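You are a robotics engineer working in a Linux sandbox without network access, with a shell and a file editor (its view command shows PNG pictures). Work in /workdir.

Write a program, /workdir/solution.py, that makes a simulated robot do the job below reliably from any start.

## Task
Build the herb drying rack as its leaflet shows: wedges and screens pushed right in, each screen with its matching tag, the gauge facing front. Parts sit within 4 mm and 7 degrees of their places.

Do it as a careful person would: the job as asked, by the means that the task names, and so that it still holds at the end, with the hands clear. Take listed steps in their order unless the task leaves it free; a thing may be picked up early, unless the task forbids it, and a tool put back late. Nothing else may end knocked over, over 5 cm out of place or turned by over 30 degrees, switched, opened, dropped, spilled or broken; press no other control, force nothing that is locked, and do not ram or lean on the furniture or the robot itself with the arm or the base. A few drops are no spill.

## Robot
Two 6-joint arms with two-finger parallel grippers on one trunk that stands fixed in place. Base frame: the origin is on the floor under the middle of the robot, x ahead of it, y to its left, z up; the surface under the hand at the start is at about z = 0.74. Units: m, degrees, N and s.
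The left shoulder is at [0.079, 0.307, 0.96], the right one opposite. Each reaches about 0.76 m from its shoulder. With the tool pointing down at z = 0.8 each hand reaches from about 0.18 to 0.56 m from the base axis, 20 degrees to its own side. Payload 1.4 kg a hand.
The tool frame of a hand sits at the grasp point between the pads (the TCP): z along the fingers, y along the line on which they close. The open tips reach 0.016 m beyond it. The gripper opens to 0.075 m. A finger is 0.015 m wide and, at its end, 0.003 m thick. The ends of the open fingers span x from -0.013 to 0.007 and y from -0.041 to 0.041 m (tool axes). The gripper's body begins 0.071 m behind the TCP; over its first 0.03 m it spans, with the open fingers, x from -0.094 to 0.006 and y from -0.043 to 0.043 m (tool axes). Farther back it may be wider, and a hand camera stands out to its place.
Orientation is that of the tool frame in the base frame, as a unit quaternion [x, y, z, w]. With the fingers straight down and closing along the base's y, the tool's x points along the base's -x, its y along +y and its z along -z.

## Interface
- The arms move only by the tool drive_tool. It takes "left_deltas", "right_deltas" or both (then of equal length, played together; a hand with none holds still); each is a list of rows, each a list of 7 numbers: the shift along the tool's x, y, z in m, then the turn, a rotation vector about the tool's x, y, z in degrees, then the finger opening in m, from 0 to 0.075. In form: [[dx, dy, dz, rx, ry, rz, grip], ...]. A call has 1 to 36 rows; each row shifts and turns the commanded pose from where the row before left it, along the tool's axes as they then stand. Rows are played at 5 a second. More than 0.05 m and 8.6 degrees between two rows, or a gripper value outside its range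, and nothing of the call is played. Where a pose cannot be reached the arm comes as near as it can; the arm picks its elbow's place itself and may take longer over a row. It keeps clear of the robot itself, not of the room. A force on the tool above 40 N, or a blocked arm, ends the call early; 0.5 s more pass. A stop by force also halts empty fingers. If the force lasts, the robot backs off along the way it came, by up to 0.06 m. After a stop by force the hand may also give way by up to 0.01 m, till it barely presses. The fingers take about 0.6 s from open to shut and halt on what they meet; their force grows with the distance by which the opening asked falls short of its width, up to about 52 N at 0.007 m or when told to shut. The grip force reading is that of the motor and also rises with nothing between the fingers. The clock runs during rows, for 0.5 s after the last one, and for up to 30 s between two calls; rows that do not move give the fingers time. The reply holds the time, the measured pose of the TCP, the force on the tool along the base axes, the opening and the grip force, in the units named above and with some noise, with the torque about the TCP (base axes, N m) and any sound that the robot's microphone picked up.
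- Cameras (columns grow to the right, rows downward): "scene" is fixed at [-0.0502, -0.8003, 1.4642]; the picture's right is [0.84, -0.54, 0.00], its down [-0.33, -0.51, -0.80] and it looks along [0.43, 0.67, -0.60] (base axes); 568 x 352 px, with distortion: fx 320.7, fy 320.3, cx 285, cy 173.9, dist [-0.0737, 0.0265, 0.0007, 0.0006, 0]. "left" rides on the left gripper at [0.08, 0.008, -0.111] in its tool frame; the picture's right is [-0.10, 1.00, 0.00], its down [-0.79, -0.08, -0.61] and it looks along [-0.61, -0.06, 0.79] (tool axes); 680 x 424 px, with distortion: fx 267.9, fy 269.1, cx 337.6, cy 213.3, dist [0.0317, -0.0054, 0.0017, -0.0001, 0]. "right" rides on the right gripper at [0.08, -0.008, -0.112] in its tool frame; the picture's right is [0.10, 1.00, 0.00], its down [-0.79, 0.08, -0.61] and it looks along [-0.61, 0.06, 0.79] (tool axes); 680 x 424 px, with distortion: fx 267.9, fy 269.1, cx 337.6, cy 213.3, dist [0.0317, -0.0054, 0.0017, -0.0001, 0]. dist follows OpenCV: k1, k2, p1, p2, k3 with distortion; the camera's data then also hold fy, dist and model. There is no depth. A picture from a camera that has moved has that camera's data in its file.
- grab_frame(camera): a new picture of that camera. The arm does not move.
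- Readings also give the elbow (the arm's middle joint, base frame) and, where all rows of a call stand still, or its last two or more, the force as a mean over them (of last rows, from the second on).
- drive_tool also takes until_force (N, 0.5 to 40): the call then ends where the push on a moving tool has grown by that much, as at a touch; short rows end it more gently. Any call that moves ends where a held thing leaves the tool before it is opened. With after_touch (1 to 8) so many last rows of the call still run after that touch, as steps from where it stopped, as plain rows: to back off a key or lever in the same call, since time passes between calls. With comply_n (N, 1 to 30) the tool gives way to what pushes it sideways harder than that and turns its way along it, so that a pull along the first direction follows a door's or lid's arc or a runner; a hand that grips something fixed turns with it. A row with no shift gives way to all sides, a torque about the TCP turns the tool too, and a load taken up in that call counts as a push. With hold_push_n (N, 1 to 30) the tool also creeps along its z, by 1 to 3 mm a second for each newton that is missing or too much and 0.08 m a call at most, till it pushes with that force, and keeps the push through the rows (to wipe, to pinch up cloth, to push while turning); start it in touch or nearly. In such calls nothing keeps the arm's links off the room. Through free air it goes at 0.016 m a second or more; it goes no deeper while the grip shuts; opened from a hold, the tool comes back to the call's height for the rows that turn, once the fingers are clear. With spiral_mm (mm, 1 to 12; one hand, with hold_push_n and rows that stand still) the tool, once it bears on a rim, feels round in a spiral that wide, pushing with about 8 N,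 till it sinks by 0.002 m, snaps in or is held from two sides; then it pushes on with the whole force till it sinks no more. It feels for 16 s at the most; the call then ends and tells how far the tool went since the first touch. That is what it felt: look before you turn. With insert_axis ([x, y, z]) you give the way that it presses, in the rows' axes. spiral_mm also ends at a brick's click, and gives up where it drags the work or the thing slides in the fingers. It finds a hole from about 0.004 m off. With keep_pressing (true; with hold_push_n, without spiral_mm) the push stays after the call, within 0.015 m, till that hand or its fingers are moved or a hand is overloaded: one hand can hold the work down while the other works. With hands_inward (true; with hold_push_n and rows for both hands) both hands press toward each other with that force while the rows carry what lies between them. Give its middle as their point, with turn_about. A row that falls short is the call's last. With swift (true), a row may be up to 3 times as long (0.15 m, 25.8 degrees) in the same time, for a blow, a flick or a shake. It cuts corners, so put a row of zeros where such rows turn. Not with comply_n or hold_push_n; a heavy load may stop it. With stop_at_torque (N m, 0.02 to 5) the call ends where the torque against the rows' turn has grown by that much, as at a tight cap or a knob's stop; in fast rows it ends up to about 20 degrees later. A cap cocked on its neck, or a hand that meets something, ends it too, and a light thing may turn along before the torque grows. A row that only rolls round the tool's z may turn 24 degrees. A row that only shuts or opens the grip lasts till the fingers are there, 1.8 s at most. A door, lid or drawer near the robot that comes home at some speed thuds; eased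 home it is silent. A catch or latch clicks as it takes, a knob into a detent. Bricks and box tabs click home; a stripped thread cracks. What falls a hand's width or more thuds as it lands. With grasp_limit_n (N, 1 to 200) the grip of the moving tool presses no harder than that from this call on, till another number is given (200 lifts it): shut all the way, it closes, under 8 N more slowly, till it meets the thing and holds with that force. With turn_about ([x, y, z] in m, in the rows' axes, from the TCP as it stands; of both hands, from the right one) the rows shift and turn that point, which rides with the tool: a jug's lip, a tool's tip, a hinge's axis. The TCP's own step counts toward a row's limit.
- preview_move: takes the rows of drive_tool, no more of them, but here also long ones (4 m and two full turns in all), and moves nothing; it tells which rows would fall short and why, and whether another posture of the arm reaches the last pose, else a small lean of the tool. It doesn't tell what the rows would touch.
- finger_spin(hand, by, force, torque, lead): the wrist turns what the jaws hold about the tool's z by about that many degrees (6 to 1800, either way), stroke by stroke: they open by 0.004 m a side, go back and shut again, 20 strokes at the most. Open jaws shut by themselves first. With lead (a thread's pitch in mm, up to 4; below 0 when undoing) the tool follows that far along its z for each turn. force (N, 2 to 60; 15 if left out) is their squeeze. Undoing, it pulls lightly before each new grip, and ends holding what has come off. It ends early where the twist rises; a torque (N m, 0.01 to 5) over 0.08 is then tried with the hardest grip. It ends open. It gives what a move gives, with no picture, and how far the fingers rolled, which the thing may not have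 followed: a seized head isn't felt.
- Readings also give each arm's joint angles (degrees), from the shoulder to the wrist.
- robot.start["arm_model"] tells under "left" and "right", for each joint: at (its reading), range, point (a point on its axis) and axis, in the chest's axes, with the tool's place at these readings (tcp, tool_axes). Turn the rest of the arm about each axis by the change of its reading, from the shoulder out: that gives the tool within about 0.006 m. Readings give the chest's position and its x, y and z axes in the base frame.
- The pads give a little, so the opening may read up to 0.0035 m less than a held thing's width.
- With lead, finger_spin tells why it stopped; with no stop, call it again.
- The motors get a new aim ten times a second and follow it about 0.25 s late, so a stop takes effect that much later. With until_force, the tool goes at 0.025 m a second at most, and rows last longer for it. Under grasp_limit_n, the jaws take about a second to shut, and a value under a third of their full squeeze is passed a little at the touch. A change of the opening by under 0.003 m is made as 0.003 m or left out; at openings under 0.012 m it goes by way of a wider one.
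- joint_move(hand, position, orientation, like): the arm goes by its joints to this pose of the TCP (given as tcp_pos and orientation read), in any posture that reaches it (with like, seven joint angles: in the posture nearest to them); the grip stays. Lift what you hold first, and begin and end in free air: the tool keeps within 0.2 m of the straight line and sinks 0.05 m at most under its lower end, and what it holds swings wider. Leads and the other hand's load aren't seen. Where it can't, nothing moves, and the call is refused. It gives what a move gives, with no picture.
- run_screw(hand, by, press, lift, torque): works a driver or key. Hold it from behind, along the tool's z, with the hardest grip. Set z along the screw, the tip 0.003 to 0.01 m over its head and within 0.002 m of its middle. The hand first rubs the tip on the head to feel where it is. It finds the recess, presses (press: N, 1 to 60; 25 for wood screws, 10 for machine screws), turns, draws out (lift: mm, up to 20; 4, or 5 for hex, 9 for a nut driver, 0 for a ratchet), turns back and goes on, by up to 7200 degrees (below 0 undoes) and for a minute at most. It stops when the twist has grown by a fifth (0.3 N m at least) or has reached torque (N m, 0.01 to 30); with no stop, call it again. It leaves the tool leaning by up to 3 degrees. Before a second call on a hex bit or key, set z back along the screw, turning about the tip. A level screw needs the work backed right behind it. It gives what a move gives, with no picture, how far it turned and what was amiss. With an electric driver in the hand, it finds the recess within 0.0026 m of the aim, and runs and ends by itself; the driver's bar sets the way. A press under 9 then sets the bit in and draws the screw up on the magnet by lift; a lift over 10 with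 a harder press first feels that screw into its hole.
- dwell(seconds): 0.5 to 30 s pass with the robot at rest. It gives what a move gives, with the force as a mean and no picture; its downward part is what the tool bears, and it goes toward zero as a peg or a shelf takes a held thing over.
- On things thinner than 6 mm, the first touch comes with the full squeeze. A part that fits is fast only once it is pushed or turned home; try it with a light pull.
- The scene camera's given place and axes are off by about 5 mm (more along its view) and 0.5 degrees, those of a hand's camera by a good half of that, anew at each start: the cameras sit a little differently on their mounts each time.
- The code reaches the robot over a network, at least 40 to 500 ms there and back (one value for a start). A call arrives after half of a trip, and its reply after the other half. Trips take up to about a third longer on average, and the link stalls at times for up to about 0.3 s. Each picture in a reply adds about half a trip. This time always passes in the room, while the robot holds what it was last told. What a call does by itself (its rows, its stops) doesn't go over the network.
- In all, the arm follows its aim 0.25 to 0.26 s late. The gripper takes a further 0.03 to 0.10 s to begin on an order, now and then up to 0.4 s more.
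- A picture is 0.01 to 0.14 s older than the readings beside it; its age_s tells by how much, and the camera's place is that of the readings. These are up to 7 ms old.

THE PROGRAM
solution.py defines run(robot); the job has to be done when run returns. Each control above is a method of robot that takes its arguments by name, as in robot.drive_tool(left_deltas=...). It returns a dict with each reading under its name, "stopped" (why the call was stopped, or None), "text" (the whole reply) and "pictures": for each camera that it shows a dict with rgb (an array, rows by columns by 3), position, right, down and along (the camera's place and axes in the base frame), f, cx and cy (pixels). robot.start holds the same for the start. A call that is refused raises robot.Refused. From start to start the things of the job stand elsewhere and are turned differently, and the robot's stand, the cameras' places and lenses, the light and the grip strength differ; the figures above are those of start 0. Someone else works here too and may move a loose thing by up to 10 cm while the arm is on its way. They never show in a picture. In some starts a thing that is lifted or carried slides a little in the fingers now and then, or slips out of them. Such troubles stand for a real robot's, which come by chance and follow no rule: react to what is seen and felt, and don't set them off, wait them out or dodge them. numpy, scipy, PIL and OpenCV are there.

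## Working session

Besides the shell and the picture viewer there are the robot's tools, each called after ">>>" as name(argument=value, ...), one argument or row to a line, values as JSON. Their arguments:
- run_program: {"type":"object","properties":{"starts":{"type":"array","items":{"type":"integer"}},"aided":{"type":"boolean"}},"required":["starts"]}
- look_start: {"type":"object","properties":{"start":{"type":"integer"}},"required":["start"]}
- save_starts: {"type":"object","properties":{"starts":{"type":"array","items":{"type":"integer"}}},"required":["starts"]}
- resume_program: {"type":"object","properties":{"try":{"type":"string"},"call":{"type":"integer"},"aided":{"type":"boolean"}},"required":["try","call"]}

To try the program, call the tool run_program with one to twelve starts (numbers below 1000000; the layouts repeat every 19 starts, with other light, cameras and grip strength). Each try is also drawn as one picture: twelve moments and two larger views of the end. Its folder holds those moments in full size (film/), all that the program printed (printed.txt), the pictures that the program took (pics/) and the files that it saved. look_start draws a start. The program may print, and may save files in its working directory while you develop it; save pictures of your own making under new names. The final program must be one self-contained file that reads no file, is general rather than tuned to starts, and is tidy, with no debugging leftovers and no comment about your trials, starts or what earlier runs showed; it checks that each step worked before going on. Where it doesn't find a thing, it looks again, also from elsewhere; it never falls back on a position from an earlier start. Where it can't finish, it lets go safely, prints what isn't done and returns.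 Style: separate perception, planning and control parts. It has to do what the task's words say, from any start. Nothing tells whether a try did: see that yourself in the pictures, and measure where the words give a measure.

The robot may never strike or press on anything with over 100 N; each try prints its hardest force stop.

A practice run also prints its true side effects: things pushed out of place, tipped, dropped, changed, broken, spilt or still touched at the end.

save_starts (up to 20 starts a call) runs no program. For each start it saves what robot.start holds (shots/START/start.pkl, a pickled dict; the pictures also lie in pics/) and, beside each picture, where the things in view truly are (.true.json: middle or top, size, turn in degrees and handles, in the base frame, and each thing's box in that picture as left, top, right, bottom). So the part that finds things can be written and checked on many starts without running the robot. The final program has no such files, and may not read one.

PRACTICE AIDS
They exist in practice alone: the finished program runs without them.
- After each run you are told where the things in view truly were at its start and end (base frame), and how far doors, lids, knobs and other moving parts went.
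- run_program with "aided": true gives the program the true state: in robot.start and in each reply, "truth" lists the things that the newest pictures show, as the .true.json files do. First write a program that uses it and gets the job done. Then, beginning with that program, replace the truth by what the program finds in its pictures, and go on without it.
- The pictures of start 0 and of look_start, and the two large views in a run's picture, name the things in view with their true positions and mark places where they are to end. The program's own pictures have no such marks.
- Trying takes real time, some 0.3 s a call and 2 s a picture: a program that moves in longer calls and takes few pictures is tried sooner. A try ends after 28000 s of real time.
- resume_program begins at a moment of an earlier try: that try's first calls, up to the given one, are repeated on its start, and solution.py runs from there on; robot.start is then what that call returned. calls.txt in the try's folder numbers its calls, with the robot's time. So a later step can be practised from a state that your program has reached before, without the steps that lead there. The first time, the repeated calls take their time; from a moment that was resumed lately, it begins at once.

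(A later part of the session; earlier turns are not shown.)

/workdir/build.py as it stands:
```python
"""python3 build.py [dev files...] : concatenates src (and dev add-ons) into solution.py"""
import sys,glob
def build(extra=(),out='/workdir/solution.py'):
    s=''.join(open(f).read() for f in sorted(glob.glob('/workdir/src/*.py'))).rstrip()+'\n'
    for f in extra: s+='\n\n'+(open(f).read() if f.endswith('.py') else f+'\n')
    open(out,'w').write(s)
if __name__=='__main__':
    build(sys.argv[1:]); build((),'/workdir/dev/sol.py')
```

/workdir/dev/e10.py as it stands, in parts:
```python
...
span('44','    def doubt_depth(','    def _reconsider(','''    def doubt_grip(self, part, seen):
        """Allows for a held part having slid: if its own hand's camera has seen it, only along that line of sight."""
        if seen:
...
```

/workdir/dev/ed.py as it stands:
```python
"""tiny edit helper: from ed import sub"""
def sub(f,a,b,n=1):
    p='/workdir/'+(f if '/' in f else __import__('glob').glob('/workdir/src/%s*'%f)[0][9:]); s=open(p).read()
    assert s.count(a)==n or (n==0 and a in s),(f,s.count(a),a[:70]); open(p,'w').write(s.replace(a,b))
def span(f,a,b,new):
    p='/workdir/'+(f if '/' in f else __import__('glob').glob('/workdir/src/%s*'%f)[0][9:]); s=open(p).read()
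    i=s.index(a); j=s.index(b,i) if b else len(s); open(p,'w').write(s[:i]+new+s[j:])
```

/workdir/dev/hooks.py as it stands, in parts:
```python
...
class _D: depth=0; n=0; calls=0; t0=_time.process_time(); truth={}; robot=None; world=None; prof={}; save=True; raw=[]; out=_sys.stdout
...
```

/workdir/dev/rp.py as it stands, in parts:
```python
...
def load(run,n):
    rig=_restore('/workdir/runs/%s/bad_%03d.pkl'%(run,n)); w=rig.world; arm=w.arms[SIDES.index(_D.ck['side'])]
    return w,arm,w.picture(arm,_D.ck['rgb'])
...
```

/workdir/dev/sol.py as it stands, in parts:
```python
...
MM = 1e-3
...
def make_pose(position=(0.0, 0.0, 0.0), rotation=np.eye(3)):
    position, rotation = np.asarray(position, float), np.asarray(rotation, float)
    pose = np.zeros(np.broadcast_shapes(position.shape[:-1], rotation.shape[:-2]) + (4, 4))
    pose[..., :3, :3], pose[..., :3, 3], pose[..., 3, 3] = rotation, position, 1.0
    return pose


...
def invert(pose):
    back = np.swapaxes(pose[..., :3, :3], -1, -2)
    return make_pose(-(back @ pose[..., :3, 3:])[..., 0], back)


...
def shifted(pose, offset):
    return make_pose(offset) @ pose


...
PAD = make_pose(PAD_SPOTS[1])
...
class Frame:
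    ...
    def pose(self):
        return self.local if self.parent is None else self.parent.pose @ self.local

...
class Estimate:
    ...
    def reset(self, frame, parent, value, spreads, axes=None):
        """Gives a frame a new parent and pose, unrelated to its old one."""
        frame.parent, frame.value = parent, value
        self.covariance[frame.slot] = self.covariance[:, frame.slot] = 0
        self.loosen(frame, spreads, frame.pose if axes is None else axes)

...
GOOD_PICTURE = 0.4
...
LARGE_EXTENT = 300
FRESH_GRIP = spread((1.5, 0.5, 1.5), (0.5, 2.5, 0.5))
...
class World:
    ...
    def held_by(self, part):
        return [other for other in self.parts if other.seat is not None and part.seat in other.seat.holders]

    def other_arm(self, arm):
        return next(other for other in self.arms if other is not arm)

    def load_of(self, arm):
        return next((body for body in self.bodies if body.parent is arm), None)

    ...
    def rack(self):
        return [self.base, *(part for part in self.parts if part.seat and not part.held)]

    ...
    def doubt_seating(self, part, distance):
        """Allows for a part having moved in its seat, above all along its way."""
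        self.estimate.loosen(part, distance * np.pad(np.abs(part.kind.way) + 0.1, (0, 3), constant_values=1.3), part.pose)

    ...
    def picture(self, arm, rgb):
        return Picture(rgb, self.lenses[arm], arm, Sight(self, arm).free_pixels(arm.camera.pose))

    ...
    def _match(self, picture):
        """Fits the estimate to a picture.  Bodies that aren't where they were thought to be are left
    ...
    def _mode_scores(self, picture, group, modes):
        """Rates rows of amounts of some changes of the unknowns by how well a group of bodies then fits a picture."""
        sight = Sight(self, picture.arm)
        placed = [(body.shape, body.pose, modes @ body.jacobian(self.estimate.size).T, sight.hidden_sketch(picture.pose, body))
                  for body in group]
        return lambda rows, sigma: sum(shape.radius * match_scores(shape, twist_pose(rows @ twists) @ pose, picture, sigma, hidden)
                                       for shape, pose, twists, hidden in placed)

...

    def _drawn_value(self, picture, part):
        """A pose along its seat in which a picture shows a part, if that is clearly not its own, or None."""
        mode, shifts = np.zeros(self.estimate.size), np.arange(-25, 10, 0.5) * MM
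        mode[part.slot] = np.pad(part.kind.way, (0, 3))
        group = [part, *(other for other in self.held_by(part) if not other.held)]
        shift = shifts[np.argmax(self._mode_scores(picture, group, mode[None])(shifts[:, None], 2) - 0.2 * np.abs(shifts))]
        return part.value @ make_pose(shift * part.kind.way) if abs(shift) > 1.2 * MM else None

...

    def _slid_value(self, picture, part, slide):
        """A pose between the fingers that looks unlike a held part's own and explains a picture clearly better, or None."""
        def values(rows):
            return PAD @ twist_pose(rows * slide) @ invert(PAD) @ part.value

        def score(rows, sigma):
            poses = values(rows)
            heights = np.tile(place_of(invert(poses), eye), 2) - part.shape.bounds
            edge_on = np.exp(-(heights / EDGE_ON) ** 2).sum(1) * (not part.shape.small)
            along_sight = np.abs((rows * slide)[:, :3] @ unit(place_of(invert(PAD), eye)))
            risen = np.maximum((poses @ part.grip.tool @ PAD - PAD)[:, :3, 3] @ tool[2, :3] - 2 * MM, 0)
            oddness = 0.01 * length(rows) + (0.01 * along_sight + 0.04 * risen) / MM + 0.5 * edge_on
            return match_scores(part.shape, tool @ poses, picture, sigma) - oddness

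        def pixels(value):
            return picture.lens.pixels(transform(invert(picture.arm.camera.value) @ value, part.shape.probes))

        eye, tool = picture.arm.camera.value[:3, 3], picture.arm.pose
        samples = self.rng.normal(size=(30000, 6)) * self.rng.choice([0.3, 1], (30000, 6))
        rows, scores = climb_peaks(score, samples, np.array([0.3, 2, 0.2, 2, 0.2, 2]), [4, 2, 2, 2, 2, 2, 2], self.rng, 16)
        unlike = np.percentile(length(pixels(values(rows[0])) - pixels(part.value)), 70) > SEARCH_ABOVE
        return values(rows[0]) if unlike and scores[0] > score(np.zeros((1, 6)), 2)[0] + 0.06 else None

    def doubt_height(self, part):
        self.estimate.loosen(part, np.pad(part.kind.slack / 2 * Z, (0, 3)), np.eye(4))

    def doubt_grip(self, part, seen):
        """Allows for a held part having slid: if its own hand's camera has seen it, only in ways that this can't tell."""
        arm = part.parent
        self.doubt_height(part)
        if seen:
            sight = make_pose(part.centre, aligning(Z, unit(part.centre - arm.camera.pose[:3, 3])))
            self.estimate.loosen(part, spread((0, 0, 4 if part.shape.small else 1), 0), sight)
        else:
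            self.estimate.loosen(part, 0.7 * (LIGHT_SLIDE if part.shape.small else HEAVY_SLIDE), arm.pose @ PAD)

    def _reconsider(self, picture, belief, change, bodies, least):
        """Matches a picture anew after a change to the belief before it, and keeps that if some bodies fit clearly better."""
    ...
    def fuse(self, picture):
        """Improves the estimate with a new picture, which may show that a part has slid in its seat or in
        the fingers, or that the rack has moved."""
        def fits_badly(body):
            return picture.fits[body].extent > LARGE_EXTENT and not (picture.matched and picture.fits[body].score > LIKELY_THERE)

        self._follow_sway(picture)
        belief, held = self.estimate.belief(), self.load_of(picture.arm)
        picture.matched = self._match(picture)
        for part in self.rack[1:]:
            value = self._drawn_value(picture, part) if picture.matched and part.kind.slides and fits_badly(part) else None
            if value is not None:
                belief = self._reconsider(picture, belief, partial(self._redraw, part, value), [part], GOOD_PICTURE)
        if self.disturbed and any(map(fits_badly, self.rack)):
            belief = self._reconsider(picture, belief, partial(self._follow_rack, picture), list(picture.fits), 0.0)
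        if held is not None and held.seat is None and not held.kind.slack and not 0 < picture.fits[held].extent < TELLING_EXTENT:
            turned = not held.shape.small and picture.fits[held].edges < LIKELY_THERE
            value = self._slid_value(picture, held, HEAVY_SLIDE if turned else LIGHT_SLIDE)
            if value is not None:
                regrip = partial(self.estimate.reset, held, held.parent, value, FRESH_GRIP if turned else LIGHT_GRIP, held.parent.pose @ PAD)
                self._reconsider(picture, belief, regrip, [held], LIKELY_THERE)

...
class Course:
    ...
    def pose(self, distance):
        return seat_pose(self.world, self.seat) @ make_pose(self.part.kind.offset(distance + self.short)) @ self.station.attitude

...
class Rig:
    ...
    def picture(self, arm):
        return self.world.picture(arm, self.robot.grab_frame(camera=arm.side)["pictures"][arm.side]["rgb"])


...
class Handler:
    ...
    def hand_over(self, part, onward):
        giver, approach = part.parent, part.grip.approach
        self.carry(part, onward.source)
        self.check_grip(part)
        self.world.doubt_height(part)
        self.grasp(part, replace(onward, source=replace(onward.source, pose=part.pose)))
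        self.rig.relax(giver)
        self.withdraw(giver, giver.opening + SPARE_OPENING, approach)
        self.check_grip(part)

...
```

>>> run_program(
  starts=[34,8,16],
  aided=true,
)

```text
start 34: the program crashed; ended at 0 s after 0 calls; force stops 0; side effects: none; picture: runs/043_start34/film.png
truly, at the start (base frame, m): side frame middle [0.494, 0.367, 0.872], turned -90.0 degrees; side frame middle [0.493, 0.315, 0.872], turned 90.0 degrees; top bar middle [0.357, -0.456, 0.76], turned -82.0 degrees; wedge key middle [0.264, -0.427, 0.764], turned 171.0 degrees; humidity gauge middle [0.48, -0.419, 0.788], turned -90.0 degrees; nettle screen middle [0.323, -0.228, 0.76], turned -90.0 degrees; nettle tag middle [0.288, 0.311, 0.771], turned -90.0 degrees; calendula screen middle [0.485, 0.181, 0.76], turned -90.0 degrees; calendula tag middle [0.289, 0.373, 0.771], turned -90.0 degrees; lavender screen middle [0.325, 0.182, 0.76], turned -90.0 degrees; lavender tag middle [0.358, 0.311, 0.771], turned -90.0 degrees; chamomile screen middle [0.483, -0.229, 0.76], turned -90.0 degrees; chamomile tag middle [0.359, 0.373, 0.771], turned -90.0 degrees; teal work board middle [0.402, -0.023, 0.757], turned -90.0 degrees; rack base middle [0.477, -0.024, 0.765], turned -90.0 degrees
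truly, at the end (base frame, m): side frame middle [0.494, 0.367, 0.872], turned -90.0 degrees; side frame middle [0.493, 0.315, 0.872], turned 90.0 degrees; top bar middle [0.357, -0.456, 0.76], turned -82.0 degrees; wedge key middle [0.264, -0.427, 0.764], turned 171.0 degrees; humidity gauge middle [0.48, -0.419, 0.788], turned -90.0 degrees; nettle screen middle [0.323, -0.228, 0.76], turned -90.0 degrees; nettle tag middle [0.288, 0.311, 0.771], turned -90.0 degrees; calendula screen middle [0.485, 0.181, 0.76], turned -90.0 degrees; calendula tag middle [0.289, 0.373, 0.771], turned -90.0 degrees; lavender screen middle [0.325, 0.182, 0.76], turned -90.0 degrees; lavender tag middle [0.358, 0.311, 0.771], turned -90.0 degrees; chamomile screen middle [0.483, -0.229, 0.76], turned -90.0 degrees; chamomile tag middle [0.359, 0.373, 0.771], turned -90.0 degrees; teal work board middle [0.402, -0.023, 0.757], turned -90.0 degrees; rack base middle [0.477, -0.024, 0.765], turned -90.0 degrees
Traceback (most recent call last):
  File "solution.py", line 3438, in <module>
    _trace(Handler,'take','observe','insert','hand_over','set_down','push_home','squeeze_home','seek','advance','back_out')
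    ~~~~~~^^^^^^^^^^^^^^^^^^^^^^^^^^^^^^^^^^^^^^^^^^^^^^^^^^^^^^^^^^^^^^^^^^^^^^^^^^^^^^^^^^^^^^^^^^^^^^^^^^^^^^^^^^^^^^^^^
  File "solution.py", line 3318, in _trace
    f=getattr(owner,name) if owner else globals()[name]
      ~~~~~~~^^^^^^^^^^^^
AttributeError: type object 'Handler' has no attribute 'back_out'

start 8: the program crashed; ended at 0 s after 0 calls; force stops 0; side effects: none; picture: runs/043_start8/film.png
truly, at the start (base frame, m): side frame middle [0.604, 0.313, 0.872], turned -95.0 degrees; side frame middle [0.599, 0.262, 0.872], turned 85.0 degrees; top bar middle [0.498, -0.401, 0.76], turned -5.0 degrees; wedge key middle [0.303, -0.446, 0.764], turned 130.0 degrees; wedge key middle [0.633, -0.442, 0.747], turned -90.0 degrees; humidity gauge middle [0.526, -0.514, 0.771], turned -101.0 degrees; nettle screen middle [0.382, -0.265, 0.76], turned -95.0 degrees; nettle tag middle [0.395, 0.276, 0.771], turned -95.0 degrees; calendula screen middle [0.579, 0.129, 0.76], turned -95.0 degrees; calendula tag middle [0.401, 0.337, 0.771], turned -95.0 degrees; lavender screen middle [0.42, 0.144, 0.76], turned -95.0 degrees; chamomile screen middle [0.542, -0.279, 0.76], turned -95.0 degrees; chamomile tag middle [0.47, 0.331, 0.771], turned -95.0 degrees; plantain salve tin middle [0.346, -0.689, 0.749], turned -95.0 degrees; wrapped soap middle [0.502, -0.733, 0.749], turned -11.0 degrees
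truly, at the end (base frame, m): side frame middle [0.604, 0.313, 0.872], turned -95.0 degrees; side frame middle [0.599, 0.262, 0.872], turned 85.0 degrees; top bar middle [0.498, -0.401, 0.76], turned -5.0 degrees; wedge key middle [0.303, -0.446, 0.764], turned 130.0 degrees; wedge key middle [0.633, -0.442, 0.747], turned -90.0 degrees; humidity gauge middle [0.526, -0.514, 0.771], turned -101.0 degrees; nettle screen middle [0.382, -0.265, 0.76], turned -95.0 degrees; nettle tag middle [0.395, 0.276, 0.771], turned -95.0 degrees; calendula screen middle [0.579, 0.129, 0.76], turned -95.0 degrees; calendula tag middle [0.401, 0.337, 0.771], turned -95.0 degrees; lavender screen middle [0.42, 0.144, 0.76], turned -95.0 degrees; chamomile screen middle [0.542, -0.279, 0.76], turned -95.0 degrees; chamomile tag middle [0.47, 0.331, 0.771], turned -95.0 degrees; plantain salve tin middle [0.346, -0.689, 0.749], turned -95.0 degrees; wrapped soap middle [0.502, -0.733, 0.749], turned -11.0 degrees
Traceback (most recent call last):
  File "solution.py", line 3438, in <module>
    _trace(Handler,'take','observe','insert','hand_over','set_down','push_home','squeeze_home','seek','advance','back_out')
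    ~~~~~~^^^^^^^^^^^^^^^^^^^^^^^^^^^^^^^^^^^^^^^^^^^^^^^^^^^^^^^^^^^^^^^^^^^^^^^^^^^^^^^^^^^^^^^^^^^^^^^^^^^^^^^^^^^^^^^^^
  File "solution.py", line 3318, in _trace
    f=getattr(owner,name) if owner else globals()[name]
      ~~~~~~~^^^^^^^^^^^^
AttributeError: type object 'Handler' has no attribute 'back_out'

start 16: the program crashed; ended at 0 s after 0 calls; force stops 0; side effects: none; picture: runs/043_start16/film.png
truly, at the start (base frame, m): side frame middle [0.448, 0.349, 0.872], turned -84.0 degrees; side frame middle [0.453, 0.297, 0.872], turned 96.0 degrees; top bar middle [0.483, -0.372, 0.76], turned 6.0 degrees; wedge key middle [0.454, -0.453, 0.764], turned 48.0 degrees; wedge key middle [0.405, -0.438, 0.764], turned 126.0 degrees; humidity gauge middle [0.519, -0.434, 0.788], turned -84.0 degrees; nettle screen middle [0.332, -0.267, 0.76], turned -179.0 degrees; nettle tag middle [0.25, 0.271, 0.771], turned -84.0 degrees; calendula screen middle [0.459, 0.163, 0.76], turned -84.0 degrees; calendula tag middle [0.243, 0.333, 0.771], turned -84.0 degrees; lavender screen middle [0.3, 0.147, 0.76], turned -84.0 degrees; lavender tag middle [0.319, 0.278, 0.771], turned -84.0 degrees; chamomile screen middle [0.507, -0.235, 0.76], turned 1.0 degrees; chamomile tag middle [0.313, 0.34, 0.771], turned -84.0 degrees; teal work board middle [0.399, -0.049, 0.757], turned -84.0 degrees; rack base middle [0.473, -0.041, 0.765], turned -84.0 degrees
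truly, at the end (base frame, m): side frame middle [0.448, 0.349, 0.872], turned -84.0 degrees; side frame middle [0.453, 0.297, 0.872], turned 96.0 degrees; top bar middle [0.483, -0.372, 0.76], turned 6.0 degrees; wedge key middle [0.454, -0.453, 0.764], turned 48.0 degrees; wedge key middle [0.405, -0.438, 0.764], turned 126.0 degrees; humidity gauge middle [0.519, -0.434, 0.788], turned -84.0 degrees; nettle screen middle [0.332, -0.267, 0.76], turned -179.0 degrees; nettle tag middle [0.25, 0.271, 0.771], turned -84.0 degrees; calendula screen middle [0.459, 0.163, 0.76], turned -84.0 degrees; calendula tag middle [0.243, 0.333, 0.771], turned -84.0 degrees; lavender screen middle [0.3, 0.147, 0.76], turned -84.0 degrees; lavender tag middle [0.319, 0.278, 0.771], turned -84.0 degrees; chamomile screen middle [0.507, -0.235, 0.76], turned 1.0 degrees; chamomile tag middle [0.313, 0.34, 0.771], turned -84.0 degrees; teal work board middle [0.399, -0.049, 0.757], turned -84.0 degrees; rack base middle [0.473, -0.041, 0.765], turned -84.0 degrees
Traceback (most recent call last):
  File "solution.py", line 3438, in <module>
    _trace(Handler,'take','observe','insert','hand_over','set_down','push_home','squeeze_home','seek','advance','back_out')
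    ~~~~~~^^^^^^^^^^^^^^^^^^^^^^^^^^^^^^^^^^^^^^^^^^^^^^^^^^^^^^^^^^^^^^^^^^^^^^^^^^^^^^^^^^^^^^^^^^^^^^^^^^^^^^^^^^^^^^^^^
  File "solution.py", line 3318, in _trace
    f=getattr(owner,name) if owner else globals()[name]
      ~~~~~~~^^^^^^^^^^^^
AttributeError: type object 'Handler' has no attribute 'back_out'
```

```bash
cd /workdir; sed -i "s/'back_out'/'hover','recheck_grip'/" dev/traces.py; sed -i "s#python3 -c \"import ast.*#(cd /tmp \&\& python3 -c \"import runpy;runpy.run_path('/workdir/solution.py');print('imports')\")#" db; ./db - "STEPS=2"; cat dev/run_steps.py
```

```text
CK=None;STEPS=14;STEPS=2
imports
class _Stop(Exception): pass
def run(robot):
    robot=_begin(robot)
    if CK: rig=_restore(CK,robot); world=rig.world
    else: world=World(robot.start); rig=Rig(robot,world)
    _keep_start(); b=Builder(rig); trusted={s for s in world.seats if s.done}; begun=set(trusted); nm=b.next_move; n0=len(begun)
    def next_move():
        seat=next(s for s in world.seats if not s.done)
        if seat in trusted: trusted.remove(seat); seat.done=True; return
        if seat not in begun:
            if len(begun)-n0>=STEPS: raise _Stop()
            if not begun: _report(world)
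            begun.add(seat); _log('==== STEP',seat.name); _checkpoint(rig,'%02d'%world.seats.index(seat))
        nm()
    b.next_move=next_move; gt=b.go_through_steps
    def go(): r=gt(); _log('==== ROUND',r); _checkpoint(rig,'round'); return r
    b.go_through_steps=go
    try:
        b.build(); undone=[s.name for s in world.seats if not s.done]; ok=b.clear_hands(); print('UNDONE' if undone else 'BUILT',undone[:1],ok); _log('==== END',undone[:1],ok)
    except _Stop: _checkpoint(rig,'stop')
    except Exception: _log(_tb.format_exc()[-1500:]); print("CRASH")
    import resource; _report(world); _log('MEM',resource.getrusage(resource.RUSAGE_SELF).ru_maxrss//1024); _profile()
```

>>> run_program(
  starts=[34,8,16],
  aided=true,
)

```text
start 34: the program ran to its end; ended at 302 s after 111 calls; force stops 0; side effects: none; picture: runs/044_start34/film.png
truly, at the start (base frame, m): side frame middle [0.494, 0.367, 0.872], turned -90.0 degrees; side frame middle [0.493, 0.315, 0.872], turned 90.0 degrees; top bar middle [0.357, -0.456, 0.76], turned -82.0 degrees; wedge key middle [0.264, -0.427, 0.764], turned 171.0 degrees; humidity gauge middle [0.48, -0.419, 0.788], turned -90.0 degrees; nettle screen middle [0.323, -0.228, 0.76], turned -90.0 degrees; nettle tag middle [0.288, 0.311, 0.771], turned -90.0 degrees; calendula screen middle [0.485, 0.181, 0.76], turned -90.0 degrees; calendula tag middle [0.289, 0.373, 0.771], turned -90.0 degrees; lavender screen middle [0.325, 0.182, 0.76], turned -90.0 degrees; lavender tag middle [0.358, 0.311, 0.771], turned -90.0 degrees; chamomile screen middle [0.483, -0.229, 0.76], turned -90.0 degrees; chamomile tag middle [0.359, 0.373, 0.771], turned -90.0 degrees; teal work board middle [0.402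, -0.023, 0.757], turned -90.0 degrees; rack base middle [0.477, -0.024, 0.765], turned -90.0 degrees
truly, at the end (base frame, m): side frame middle [0.477, 0.046, 0.876], turned -90.0 degrees; side frame middle [0.476, -0.094, 0.876], turned 90.0 degrees; top bar middle [0.357, -0.456, 0.76], turned -82.0 degrees; wedge key middle [0.264, -0.427, 0.764], turned 171.0 degrees; humidity gauge middle [0.48, -0.419, 0.788], turned -90.0 degrees; nettle screen middle [0.323, -0.228, 0.76], turned -90.0 degrees; nettle tag middle [0.288, 0.311, 0.771], turned -90.0 degrees; calendula screen middle [0.485, 0.181, 0.76], turned -90.0 degrees; calendula tag middle [0.289, 0.373, 0.771], turned -90.0 degrees; lavender screen middle [0.325, 0.182, 0.76], turned -90.0 degrees; lavender tag middle [0.358, 0.311, 0.771], turned -90.0 degrees; chamomile screen middle [0.483, -0.229, 0.76], turned -90.0 degrees; teal work board middle [0.402, -0.023, 0.757], turned -90.0 degrees; rack base middle [0.477, -0.024, 0.765], turned -90.0 degrees; herb drying rack leaflet middle [0.749, -0.107, 0.873], turned -98.0 degrees

start 8: the program ran to its end; ended at 285 s after 120 calls; force stops 0; side effects: none; picture: runs/044_start8/film.png
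truly, at the start (base frame, m): side frame middle [0.604, 0.313, 0.872], turned -95.0 degrees; side frame middle [0.599, 0.262, 0.872], turned 85.0 degrees; top bar middle [0.498, -0.401, 0.76], turned -5.0 degrees; wedge key middle [0.303, -0.446, 0.764], turned 130.0 degrees; wedge key middle [0.633, -0.442, 0.747], turned -90.0 degrees; humidity gauge middle [0.526, -0.514, 0.771], turned -101.0 degrees; nettle screen middle [0.382, -0.265, 0.76], turned -95.0 degrees; nettle tag middle [0.395, 0.276, 0.771], turned -95.0 degrees; calendula screen middle [0.579, 0.129, 0.76], turned -95.0 degrees; calendula tag middle [0.401, 0.337, 0.771], turned -95.0 degrees; lavender screen middle [0.42, 0.144, 0.76], turned -95.0 degrees; chamomile screen middle [0.542, -0.279, 0.76], turned -95.0 degrees; chamomile tag middle [0.47, 0.331, 0.771], turned -95.0 degrees; plantain salve tin middle [0.346, -0.689, 0.749], turned -95.0 degrees; wrapped soap middle [0.502, -0.733, 0.749], turned -11.0 degrees
truly, at the end (base frame, m): side frame middle [0.56, -0.005, 0.876], turned -95.0 degrees; side frame middle [0.546, -0.144, 0.876], turned 84.0 degrees; top bar middle [0.498, -0.401, 0.76], turned -5.0 degrees; wedge key middle [0.303, -0.446, 0.764], turned 130.0 degrees; wedge key middle [0.633, -0.442, 0.747], turned -90.0 degrees; humidity gauge middle [0.526, -0.514, 0.771], turned -101.0 degrees; nettle screen middle [0.382, -0.265, 0.76], turned -95.0 degrees; nettle tag middle [0.395, 0.276, 0.771], turned -95.0 degrees; calendula screen middle [0.579, 0.129, 0.76], turned -95.0 degrees; calendula tag middle [0.401, 0.337, 0.771], turned -95.0 degrees; lavender screen middle [0.42, 0.144, 0.76], turned -95.0 degrees; lavender tag middle [0.465, 0.269, 0.771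], turned -95.0 degrees; chamomile screen middle [0.542, -0.279, 0.76], turned -95.0 degrees; chamomile tag middle [0.47, 0.331, 0.771], turned -95.0 degrees; teal work board middle [0.479, -0.068, 0.757], turned -95.0 degrees; rack base middle [0.553, -0.075, 0.765], turned -95.0 degrees

start 16: the program ran to its end; ended at 268 s after 114 calls; force stops 0; side effects: none; picture: runs/044_start16/film.png
truly, at the start (base frame, m): side frame middle [0.448, 0.349, 0.872], turned -84.0 degrees; side frame middle [0.453, 0.297, 0.872], turned 96.0 degrees; top bar middle [0.483, -0.372, 0.76], turned 6.0 degrees; wedge key middle [0.454, -0.453, 0.764], turned 48.0 degrees; wedge key middle [0.405, -0.438, 0.764], turned 126.0 degrees; humidity gauge middle [0.519, -0.434, 0.788], turned -84.0 degrees; nettle screen middle [0.332, -0.267, 0.76], turned -179.0 degrees; nettle tag middle [0.25, 0.271, 0.771], turned -84.0 degrees; calendula screen middle [0.459, 0.163, 0.76], turned -84.0 degrees; calendula tag middle [0.243, 0.333, 0.771], turned -84.0 degrees; lavender screen middle [0.3, 0.147, 0.76], turned -84.0 degrees; lavender tag middle [0.319, 0.278, 0.771], turned -84.0 degrees; chamomile screen middle [0.507, -0.235, 0.76], turned 1.0 degrees; chamomile tag middle [0.313, 0.34, 0.771], turned -84.0 degrees; teal work board middle [0.399, -0.049, 0.757], turned -84.0 degrees; rack base middle [0.473, -0.041, 0.765], turned -84.0 degrees
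truly, at the end (base frame, m): side frame middle [0.466, 0.028, 0.876], turned -84.0 degrees; side frame middle [0.48, -0.111, 0.876], turned 96.0 degrees; top bar middle [0.483, -0.372, 0.76], turned 6.0 degrees; wedge key middle [0.454, -0.453, 0.764], turned 48.0 degrees; wedge key middle [0.405, -0.438, 0.764], turned 126.0 degrees; humidity gauge middle [0.519, -0.434, 0.788], turned -84.0 degrees; nettle screen middle [0.332, -0.267, 0.76], turned -179.0 degrees; nettle tag middle [0.25, 0.271, 0.771], turned -84.0 degrees; calendula screen middle [0.459, 0.163, 0.76], turned -84.0 degrees; calendula tag middle [0.243, 0.333, 0.771], turned -84.0 degrees; lavender screen middle [0.3, 0.147, 0.76], turned -84.0 degrees; lavender tag middle [0.319, 0.278, 0.771], turned -84.0 degrees; chamomile screen middle [0.507, -0.235, 0.76], turned 1.0 degrees; chamomile tag middle [0.313, 0.34, 0.771], turned -84.0 degrees; teal work board middle [0.399, -0.049, 0.757], turned -84.0 degrees; rack base middle [0.473, -0.041, 0.765], turned -84.0 degrees
```

```bash
cd /workdir; for s in 34 8 16; do echo == $s; ./lg 044_start$s 25 999 'True\|settle\|glide\|relax\|travel\|advance\|sits_right\|insert\|take' | cut -c1-130; done; cat /tmp/after2.txt
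```

```text
== 34
c26 pic 13 right OK 0.81 
c26 find top bar
c26 examine top bar (-43.5 -431.6 0.1|8.2 0 7.1)
c28 pic 14 right OK 0.68 
c28 find gauge
c28 examine gauge (80.0 -395.0 5.0|0 0 0)
c30 pic 15 right OK 0.72 
c32 pic 16 right OK 0.88 
c32 find wedge
c32 examine wedge (-136.4 -403.3 -0.3|-7.3 0 0)
c34 pic 17 right OK 1.00 
c36 pic 18 right OK 0.93 
c36 find wedge
c36 examine wedge (-191.1 -316.3 -5.4|-106.2 0 90.0)
c38 pic 19 right OK 0.99 
c40 pic 20 right OK 0.95 
c40 board (402.7 -23.6 752.0|-0.1 0 0)
c40 ==== STEP right frame
c40 plan side frame l8 c0.15 (80.1 337.5 197.9|0.3 -60.0 -0.4) > (65.1 -72.3 201.8|-0.1 -60.0 0) short 0
c40 plan side frame l8 c2.07 (60.4 392.8 192.4|0.1 -24.8 -0.1) > (29.1 74.9 257.5|-107.2 -27.2 28.0) short 0
c43 pic 21 left OK 0.84 sidf 0.88/0.7/1148
c47 width 7.5 force 56
c49 pic 22 left OK 1.03 sidf 1.03/0.5/1057
c50 observe 
c51 pic 23 left OK 0.74 sidf 0.74/0.3/1048
c52 MEM 420
c53 pic 24 right OK 0.84 sidf 1.01/0.7/1983 cals 0.08/0.1/235
c53 in hand moved [-0.1 -0. 2. -0.1 0.3 -0. ]
c53 hover 
c54 observe 
c55 pic 25 left OK 0.79 sidf 0.79/0.2/1046
c57 pic 26 right OK 0.79 sidf 0.98/0.6/3115
c57 seek 
c64 stir err [-0.1 -0.6 -0.2] f [0.1, 0.6, -0.1] rem 14.8/18 side [-0.2 0.3 0. -0.2 0.5 -0.1]
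c67 stir err [-0.3 -0.5 0.2] f [0.2, 1.6, -1.5] rem 0.3/18 side [-0.1 0.2 -0.1 -0.1 0.4 0. ]
c72 pic 27 left OK 0.65 sidf 0.65/0.2/1104
c74 pic 28 right OK 0.86 sidf 0.94/0.8/2796
c74 SEATED right frame off (-0.8 0.2 -0.1|0.1 0 -0.8) nominal (-0.8 0.2 -0.1|0.1 0 -0.8)
c74 ==== STEP left frame
c74 plan side frame l8 c0.14 (81.1 392.7 199.9|0 -49.9 -0.1) > (66.3 70.1 204.0|-0.3 -50.0 0.3) short 0
c78 pic 29 left OK 0.84 sidf 0.82/0.3/1448
c82 width 7.5 force 56
c84 pic 30 left OK 0.68 sidf 0.68/0.3/1312
c84 in hand moved [1.3 -0.1 -0.8 -0.3 -0.8 -0. ]
c85 observe 
c86 pic 31 left OK 0.84 sidf 0.86/0.3/1314
c88 pic 32 right OK 0.78 sidf 0.73/0.5/1544
c88 in hand moved [0.4 -0.1 1.3 -0. 0.2 0.1]
c88 hover 
c89 observe 
c90 pic 33 left OK 0.80 sidf 0.85/0.3/1301
c92 pic 34 right OK 0.70 sidf 0.71/0.4/3834
c92 seek 
c100 stir err [-1.5 0.7 0.1] f [0.1, -0.5, -0.4] rem 15.2/18 side [-2.3 0.7 -0.3 -2.3 0.8 -0. ]
c101 stir err [-0.9 -0.3 -0.8] f [1.5, -0.3, -0.8] rem 14.4/18 side [-2.1 -1.1 -0.4 -2.1 -0.7 -0. ]
c104 stir err [-1.2 -0.3 0.1] f [-0.5, 0.5, -0.4] rem 0.2/18 side [-1.7 0.1 -0.2 -1.7 0.2 -0. ]
c109 pic 35 left OK 0.79 sidf 0.88/0.3/1504
c111 pic 36 right OK 0.79 sidf 0.82/0.6/3336
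c111 SEATED left frame off (0.6 -0.1 -0.3|0 -0.1 0.2) nominal (0.6 -0.1 -0.3|0 -0.1 0.2)
c111 board (402.3 -23.4 751.8|-0.2 0 0)
c111 MEM 420
== 8
c26 pic 13 right OK 0.89 
c26 find top bar
c26 examine top bar (49.5 -329.7 0|-89.9 0 0)
c28 pic 14 right OK 0.95 
c28 find gauge
c28 examine gauge (88.4 -439.0 -12.0|-6.4 0 0)
c30 pic 15 right OK 1.12 
c32 pic 16 right OK 1.21 
c32 find wedge
c32 examine wedge (-139.8 -393.2 -0.3|-45.9 0 0)
c34 pic 17 right OK 1.00 
c36 pic 18 right OK 1.03 
c36 find wedge
c36 examine wedge (175.3 -360.2 -5.4|98.4 0 90.0)
c38 pic 19 right OK 1.06 
c40 pic 20 right OK 1.22 
c40 board (479.7 -67.4 752.4|-5.3 0 0)
c40 ==== STEP right frame
c40 plan side frame l8 c0.16 (78.7 336.8 196.3|0.1 -70.1 0.1) > (64.5 -71.7 200.0|0 -70.0 0) short 0
c40 plan side frame l8 c2.07 (59.2 392.3 191.5|-0.2 -30.4 0.2) > (-112.9 68.2 271.0|-156.3 -38.7 73.8) short 0
c43 pic 21 left OK 0.86 sidf 0.90/0.8/945
c52 width 7.5 force 57
c55 pic 22 left OK 0.95 sidf 0.93/0.7/903
c56 observe 
c57 pic 23 left OK 0.91 sidf 0.91/0.6/921
c57 ERR side [-0.5 -1.3 -5.6] tilt 0/1
c58 MEM 413
c59 pic 24 right OK 0.68 sidf 0.57/0.6/3077
c59 in hand moved [-3.4 -0.1 -2.4 0. -0.1 -0. ]
c59 ERR side [-1.6 -2.6 0.1] tilt 1/1
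c59 hover 
c60 observe 
c61 pic 25 left OK 0.87 sidf 0.87/0.5/929
c61 in hand moved [3.1 -0. 1.7 0.1 -0.1 0.1]
c63 pic 26 right OK 0.87 sidf 0.93/0.5/2335
c63 in hand moved [-2. 0. 0.2 -0.1 0.3 -0.1]
c63 seek 
c74 pic 27 left OK 0.82 sidf 0.82/0.5/1040
c76 pic 28 right OK 0.68 sidf 0.76/0.7/2094
c76 SEATED right frame off (-0.3 0 0.1|0.3 -0.4 0.4) nominal (-0.3 0 0.1|0.3 -0.4 0.4)
c76 ==== STEP left frame
c76 plan side frame l8 c0.14 (80.1 392.3 199.7|-0.1 -50.2 0.1) > (66.0 71.8 203.5|-0.1 -50.0 0) short 0
c80 pic 29 left OK 1.12 sidf 1.12/0.9/1420
c91 width 7.5 force 57
c93 pic 30 left OK 1.03 sidf 1.03/0.7/1282
c94 observe 
c95 pic 31 left OK 0.79 sidf 0.77/0.6/1262
c95 ERR side [0.2 -2.7 3.5] tilt 1/1
c97 pic 32 right OK 0.77 sidf 0.68/0.8/1929
c97 in hand moved [3.9 0.1 1.4 0. -0.1 0. ]
c97 hover 
c99 observe 
c100 pic 33 left OK 0.79 sidf 1.02/0.7/1257
c100 in hand moved [1.2 -0.2 -0.1 0.4 0.6 0.1]
c100 ERR side [-2.9 -2.2 -0.5] tilt 1/1
c102 pic 34 right OK 0.65 sidf 0.63/0.6/2388
c102 ERR side [-2. -2.3 -1.2] tilt 1/1
c102 seek 
c118 pic 35 left OK 0.76 sidf 0.87/0.5/1459
c120 pic 36 right OK 0.68 racb 0.05/0.2/482 sidf 0.74/0.8/3038
c120 SEATED left frame off (0.1 0.2 -1.0|0.2 0.2 0.7) nominal (0.1 0.2 -1.0|0.2 0.2 0.7)
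c120 board (479.8 -68.3 752.3|-5.3 0 0)
c120 MEM 413
== 16
c26 pic 13 right OK 0.94 
c26 find top bar
c26 examine top bar (50.3 -330.4 0|-90.2 0 0)
c28 pic 14 right OK 1.10 
c28 find gauge
c28 examine gauge (80.0 -395.0 5.0|0 0 0)
c30 pic 15 right OK 1.20 
c32 pic 16 right OK 1.16 
c32 find wedge
c32 examine wedge (-33.7 -386.8 -0.3|-61.0 0 0)
c34 pic 17 right OK 1.33 
c36 pic 18 right OK 1.28 
c36 find wedge
c36 examine wedge (13.9 -408.0 0.9|-142.0 0.5 10.6)
c38 pic 19 right OK 1.19 
c40 pic 20 right OK 1.29 
c40 board (398.7 -49.3 752.3|6.0 0 0)
c40 ==== STEP right frame
c40 plan side frame l8 c0.16 (79.2 337.3 196.1|0 -70.0 -0.1) > (64.8 -72.2 199.8|0 -70.0 0) short 0
c40 plan side frame l8 c2.07 (59.4 393.1 191.9|-0.3 -25.4 0.1) > (6.8 82.9 316.2|-127.7 -21.4 82.8) short 0
c43 pic 21 left OK 0.80 sidf 0.77/0.6/1019
c47 width 7.7 force 54
c49 pic 22 left OK 0.96 sidf 0.97/0.5/975
c50 observe 
c51 pic 23 left OK 0.88 sidf 0.88/0.5/980
c52 MEM 410
c53 pic 24 right OK 0.83 sidf 0.96/0.8/2650
c53 in hand moved [-1.6 -0. -0.4 -0. 0. 0. ]
c53 hover 
c55 observe 
c56 pic 25 left OK 0.95 sidf 0.95/0.5/993
c56 in hand moved [1.4 0.1 0.7 -0.1 0.1 -0.1]
c58 pic 26 right OK 0.67 sidf 0.32/0.8/1133
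c58 in hand moved [13.7 0.1 5.4 -0. 0.1 0. ]
c58 ERR side [-0.1 1.3 -15.2] tilt 0/0
c58 seek 
c66 stir err [1.4 -0.1 -3.3] f [-3.0, 5.0, -1.5] rem -3.1/18 side [-0.8 0.6 -0. -0.8 0.3 -0.8]
c71 pic 27 left OK 0.83 sidf 0.83/0.5/992
c73 pic 28 right OK 0.85 sidf 0.88/0.8/1779
c73 SEATED right frame off (-0.1 0 0.5|0.3 -0.1 0.5) nominal (-0.1 0 0.5|0.3 -0.1 0.5)
c73 ==== STEP left frame
c73 plan side frame l8 c0.14 (80.2 392.9 199.7|-0.3 -50.3 0) > (66.4 72.8 203.0|-0.1 -50.0 -0.2) short 0
c76 pic 29 left OK 0.90 sidf 0.89/0.5/1453
c86 width 7.4 force 54
c88 pic 30 left OK 0.87 sidf 0.87/0.4/1297
c89 observe 
c90 pic 31 left OK 0.85 sidf 0.77/0.3/1289
c90 in hand moved [1.1 0. -0.7 0.1 -1. -0. ]
c92 pic 32 right OK 0.78 sidf 0.75/0.6/1971
c92 in hand moved [-1. -0.1 -0.2 0. 0.5 0.1]
c92 hover 
c93 observe 
c94 pic 33 left OK 0.83 sidf 0.75/0.4/1302
c94 in hand moved [1.4 0.2 -0.2 -0. -0.1 -0.2]
c96 pic 34 right OK 0.88 sidf 0.87/0.8/3200
c96 seek 
c106 stir err [-0.4 0.4 -3.2] f [-0.1, 0.5, -0.8] rem 11.9/18 side [-1.5 -0.3 -0.2 -1.4 0.2 -0. ]
c112 pic 35 left OK 0.68 sidf 0.71/0.3/1510
c114 pic 36 right OK 0.64 sidf 0.67/0.7/2158
c114 SEATED left frame off (-0.2 0.1 0|0.1 -0.1 -0.2) nominal (-0.2 0.1 0|0.1 -0.1 -0.2)
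c114 board (399.5 -49.2 752.0|6.1 0 0)
c114 MEM 410
18 nettle tag     12s c3.7 l4 -90 -5 0>-95 -5 0 | down z1 | l36 -5 -55 0>-0 -55 -0
17 calendula scre 10s c4.5 l6 -5 -35 0>-38 -35 0 | down z1 | r14 52 -45 0>-0 -45 0
missing 15 wedge
14 nettle tag     14s c3.7 l4 -90 35 0>-113 35 0 | down z1 | r36 -23 -55 0>-0 -55 -0
12 lavender scree 20s c3.5 l6 -90 -45 -0>-90 -45 0 short
11 nettle tag     15s c3.8 l4 90 30 0>65 30 -0 | down z1 | r36 -25 -55 -0>-0 -55 -0
11 calendula tag  16s c3.7 l4 -90 30 -0>-151 30 0 | down z1 | l36 -61 -50 0>-0 -50 -0
10 nettle tag     15s c3.9 l4 90 10 0>69 10 -0 | down z1 | l36 -21 -55 0>-0 -55 -0
 7 nettle tag     12s c3.8 l4 -90 -5 0>-113 -5 0 | down z1 | r36 -23 -55 0>-0 -55 -0
```

```bash
cd /workdir; cat dev/sh.py; python3 - <<'E'
import cv2,numpy as np
f=lambda r,n:cv2.imread(f'/workdir/runs/{r}/o_{n:03d}.jpg')
cv2.imwrite('/workdir/v/a.png',np.vstack([np.hstack([f('044_start16',24),f('044_start16',26)]),np.hstack([f('044_start8',24),f('044_start8',34)])]))
E
ls runs/044_start16/*.pkl runs/044_start8/*.pkl
```

```text
"""sh.py run cols scale n1 n2 ... : sheet of overlays -> v/a.png"""
import sys,cv2,numpy as np,glob
run=glob.glob('/workdir/runs/'+sys.argv[1]+'*')[0]; cols=int(sys.argv[2]); sc=float(sys.argv[3])
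ims=[cv2.resize(cv2.imread(f'{run}/o_{int(n):03d}.jpg'),None,fx=sc,fy=sc,interpolation=cv2.INTER_AREA) for n in sys.argv[4:]]
while len(ims)%cols: ims.append(ims[0]*0)
cv2.imwrite('/workdir/v/a.png',np.vstack([np.hstack(ims[i:i+cols]) for i in range(0,len(ims),cols)]))
runs/044_start16/bad_026.pkl
runs/044_start16/ck_00_c40.pkl
runs/044_start16/ck_01_c73.pkl
runs/044_start16/ck_stop_c114.pkl
runs/044_start16/start.pkl
runs/044_start8/bad_024.pkl
runs/044_start8/bad_025.pkl
runs/044_start8/bad_032.pkl
runs/044_start8/ck_00_c40.pkl
runs/044_start8/ck_01_c76.pkl
runs/044_start8/ck_stop_c120.pkl
runs/044_start8/start.pkl
```

View /workdir/v/a.png

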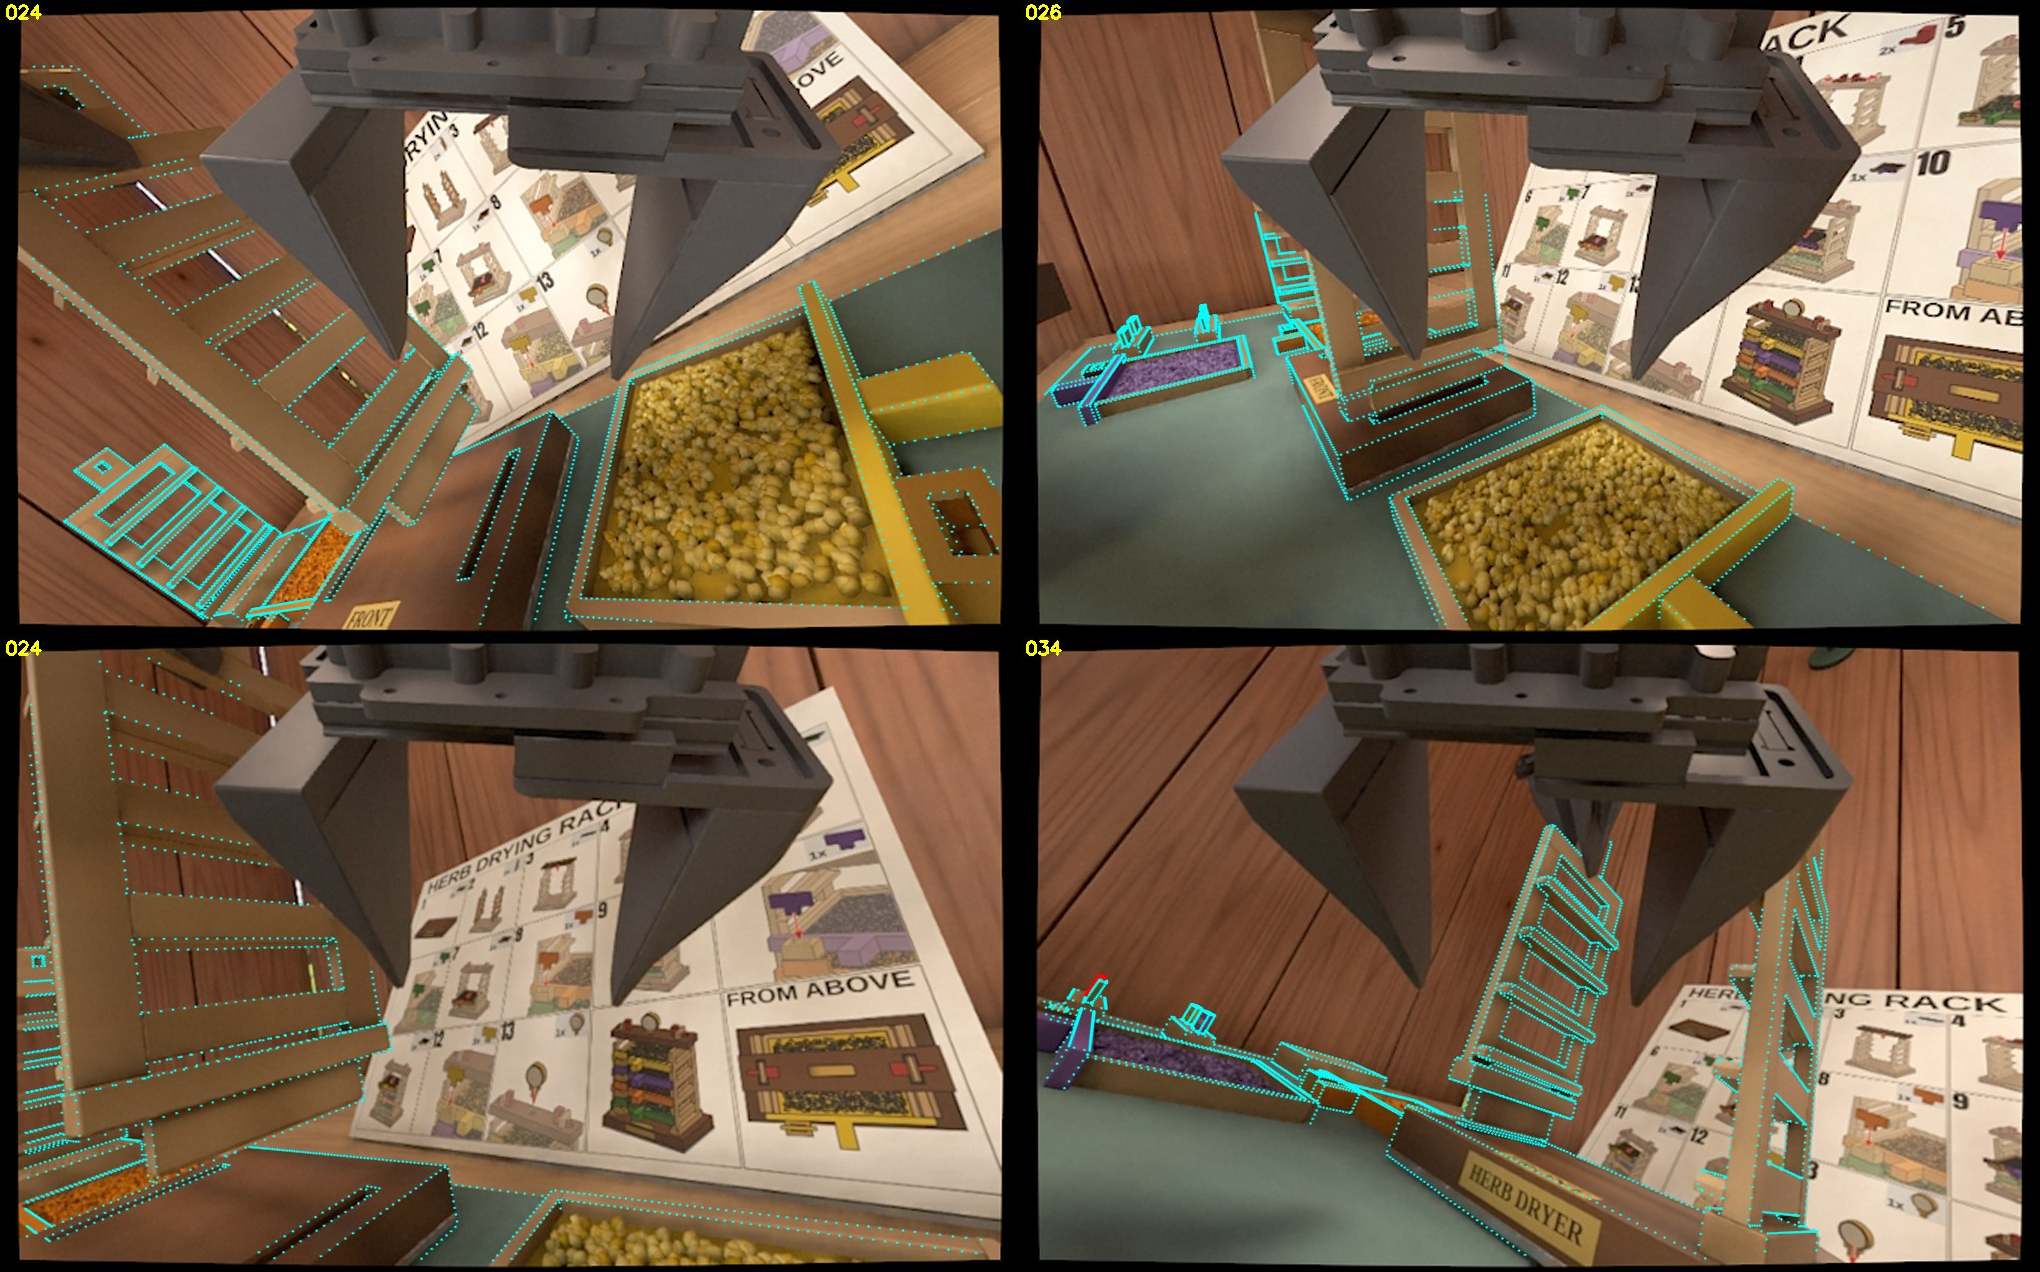

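```bash
cd /workdir/dev; cat > e132.py <<'E'
from ed import *
span('44','    def doubt_height','    def doubt_grip','')
sub('44','        self.doubt_height(part)\n','')
sub('44',"only in ways that this can't tell.","only along that line of sight.")
sub('74','        self.world.doubt_height(part)\n','')
span('44','    def _drawn_value','    def _slid_value','''    def _follow_shift(self, picture, belief, part, way, farthest):
        """Looks for a part back along a way in its own axes, and reconsiders a belief if it shows elsewhere."""
        def redraw():
            part.value = value
            self.doubt_seating(part, 1 * MM)

        mode, shifts = np.zeros(self.estimate.size), np.arange(-farthest, 10 * MM, 0.5 * MM)
        mode[part.slot] = np.pad(way, (0, 3))
        group = [part, *(other for other in self.held_by(part) if not other.held)]
        shift = shifts[np.argmax(self._mode_scores(picture, group, mode[None])(shifts[:, None], 2) - 0.2 * np.abs(shifts))]
        value = part.value @ make_pose(shift * way)
        return self._reconsider(picture, belief, redraw, [part], GOOD_PICTURE) if abs(shift) > 1.2 * MM else belief

''')
span('44','        belief, held = self.estimate.belief()','        if self.disturbed and any','''        belief, held, shown = self.estimate.belief(), self.load_of(picture.arm), self.load_of(self.other_arm(picture.arm))
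        picture.matched = self._match(picture)
        for part in self.rack[1:]:
            if picture.matched and part.kind.slides and fits_badly(part):
                belief = self._follow_shift(picture, belief, part, part.kind.way, 25 * MM)
        if shown is not None and shown.seat is None and shown.kind.slack and picture.fits[shown].extent > LARGE_EXTENT:
            belief = self._follow_shift(picture, belief, shown, shown.pose[2, :3], 1.4 * shown.kind.slack)
''')
E
PYTHONPATH=. python3 e132.py; cd ..; python3 build.py; python3 dev/lint.py; grep -n "_drawn_value\|_redraw" dev/hooks.py dev/traces.py
cat > dev/t54.py <<'E'
import sys,glob; exec(open('/workdir/dev/rp.py').read().split("if __name")[0]); _os.chdir('/workdir/v'); _D.save=False; _D.out=open('/dev/null','w')
for f in sorted(glob.glob('/workdir/runs/%s_start*/bad_0[23]?.pkl'%sys.argv[1])):
    run,n=f.split('/')[-2],int(f[-7:-4]); out=[]
    for up in (0,6,14,25):
        w,arm,pic=load(run,n); p=w.load_of(w.other_arm(arm))
        if p is None or 'frame' not in p.name or p.pose[2,2]<0.9: break
        v=p.value; w.estimate.reset(p,p.parent,invert(p.parent.pose)@shifted(p.pose,up*MM*Z),FRESH_GRIP*0.7,p.parent.pose@PAD); w.fuse(pic)
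        out.append('%5.1f e%.2f'%((p.pose-p.parent.pose@v)[2,3]/MM,pic.fits[p].edges))
    if out: print(run,n,*out,flush=True)
E
cd dev; export OMP_NUM_THREADS=1 OPENBLAS_NUM_THREADS=1; python3 t54.py '0[34][2478]'
```

```text
unused ['run']
attrs {'stop', 'dwell', 'grab_frame', 'start', 'vertices', 'joint_move', 'Refused', 'equations', 'CELL', 'drive_tool'}
lines 3295 longest 142
038_start13 34  -0.0 e-0.12   6.0 e-0.18  22.8 e0.31  23.3 e0.33
038_start5 27 -18.5 e0.94 -18.8 e0.93 -18.7 e0.98  21.8 e0.28
038_start5 33   2.0 e0.83   3.4 e0.84   2.6 e0.85   2.6 e0.85
038_start7 39  -0.6 e0.68   1.4 e0.64  -0.9 e0.66  -0.9 e0.65
038_start8 27  -0.0 e0.99   1.8 e0.99  -0.1 e0.98  -0.1 e0.99
038_start9 35  -1.0 e0.21   5.5 e0.65   5.5 e0.64   5.6 e0.65
042_start18 35   0.0 e-0.21   5.3 e0.23   5.4 e0.23  25.0 e-0.17
044_start16 26   0.4 e0.93   2.6 e0.93   0.3 e0.93   0.8 e0.93
044_start8 24   5.6 e0.74   5.7 e0.73   5.8 e0.77   5.8 e0.79
044_start8 32  -2.8 e0.64  -3.8 e0.67  -3.8 e0.68  -3.8 e0.66
```

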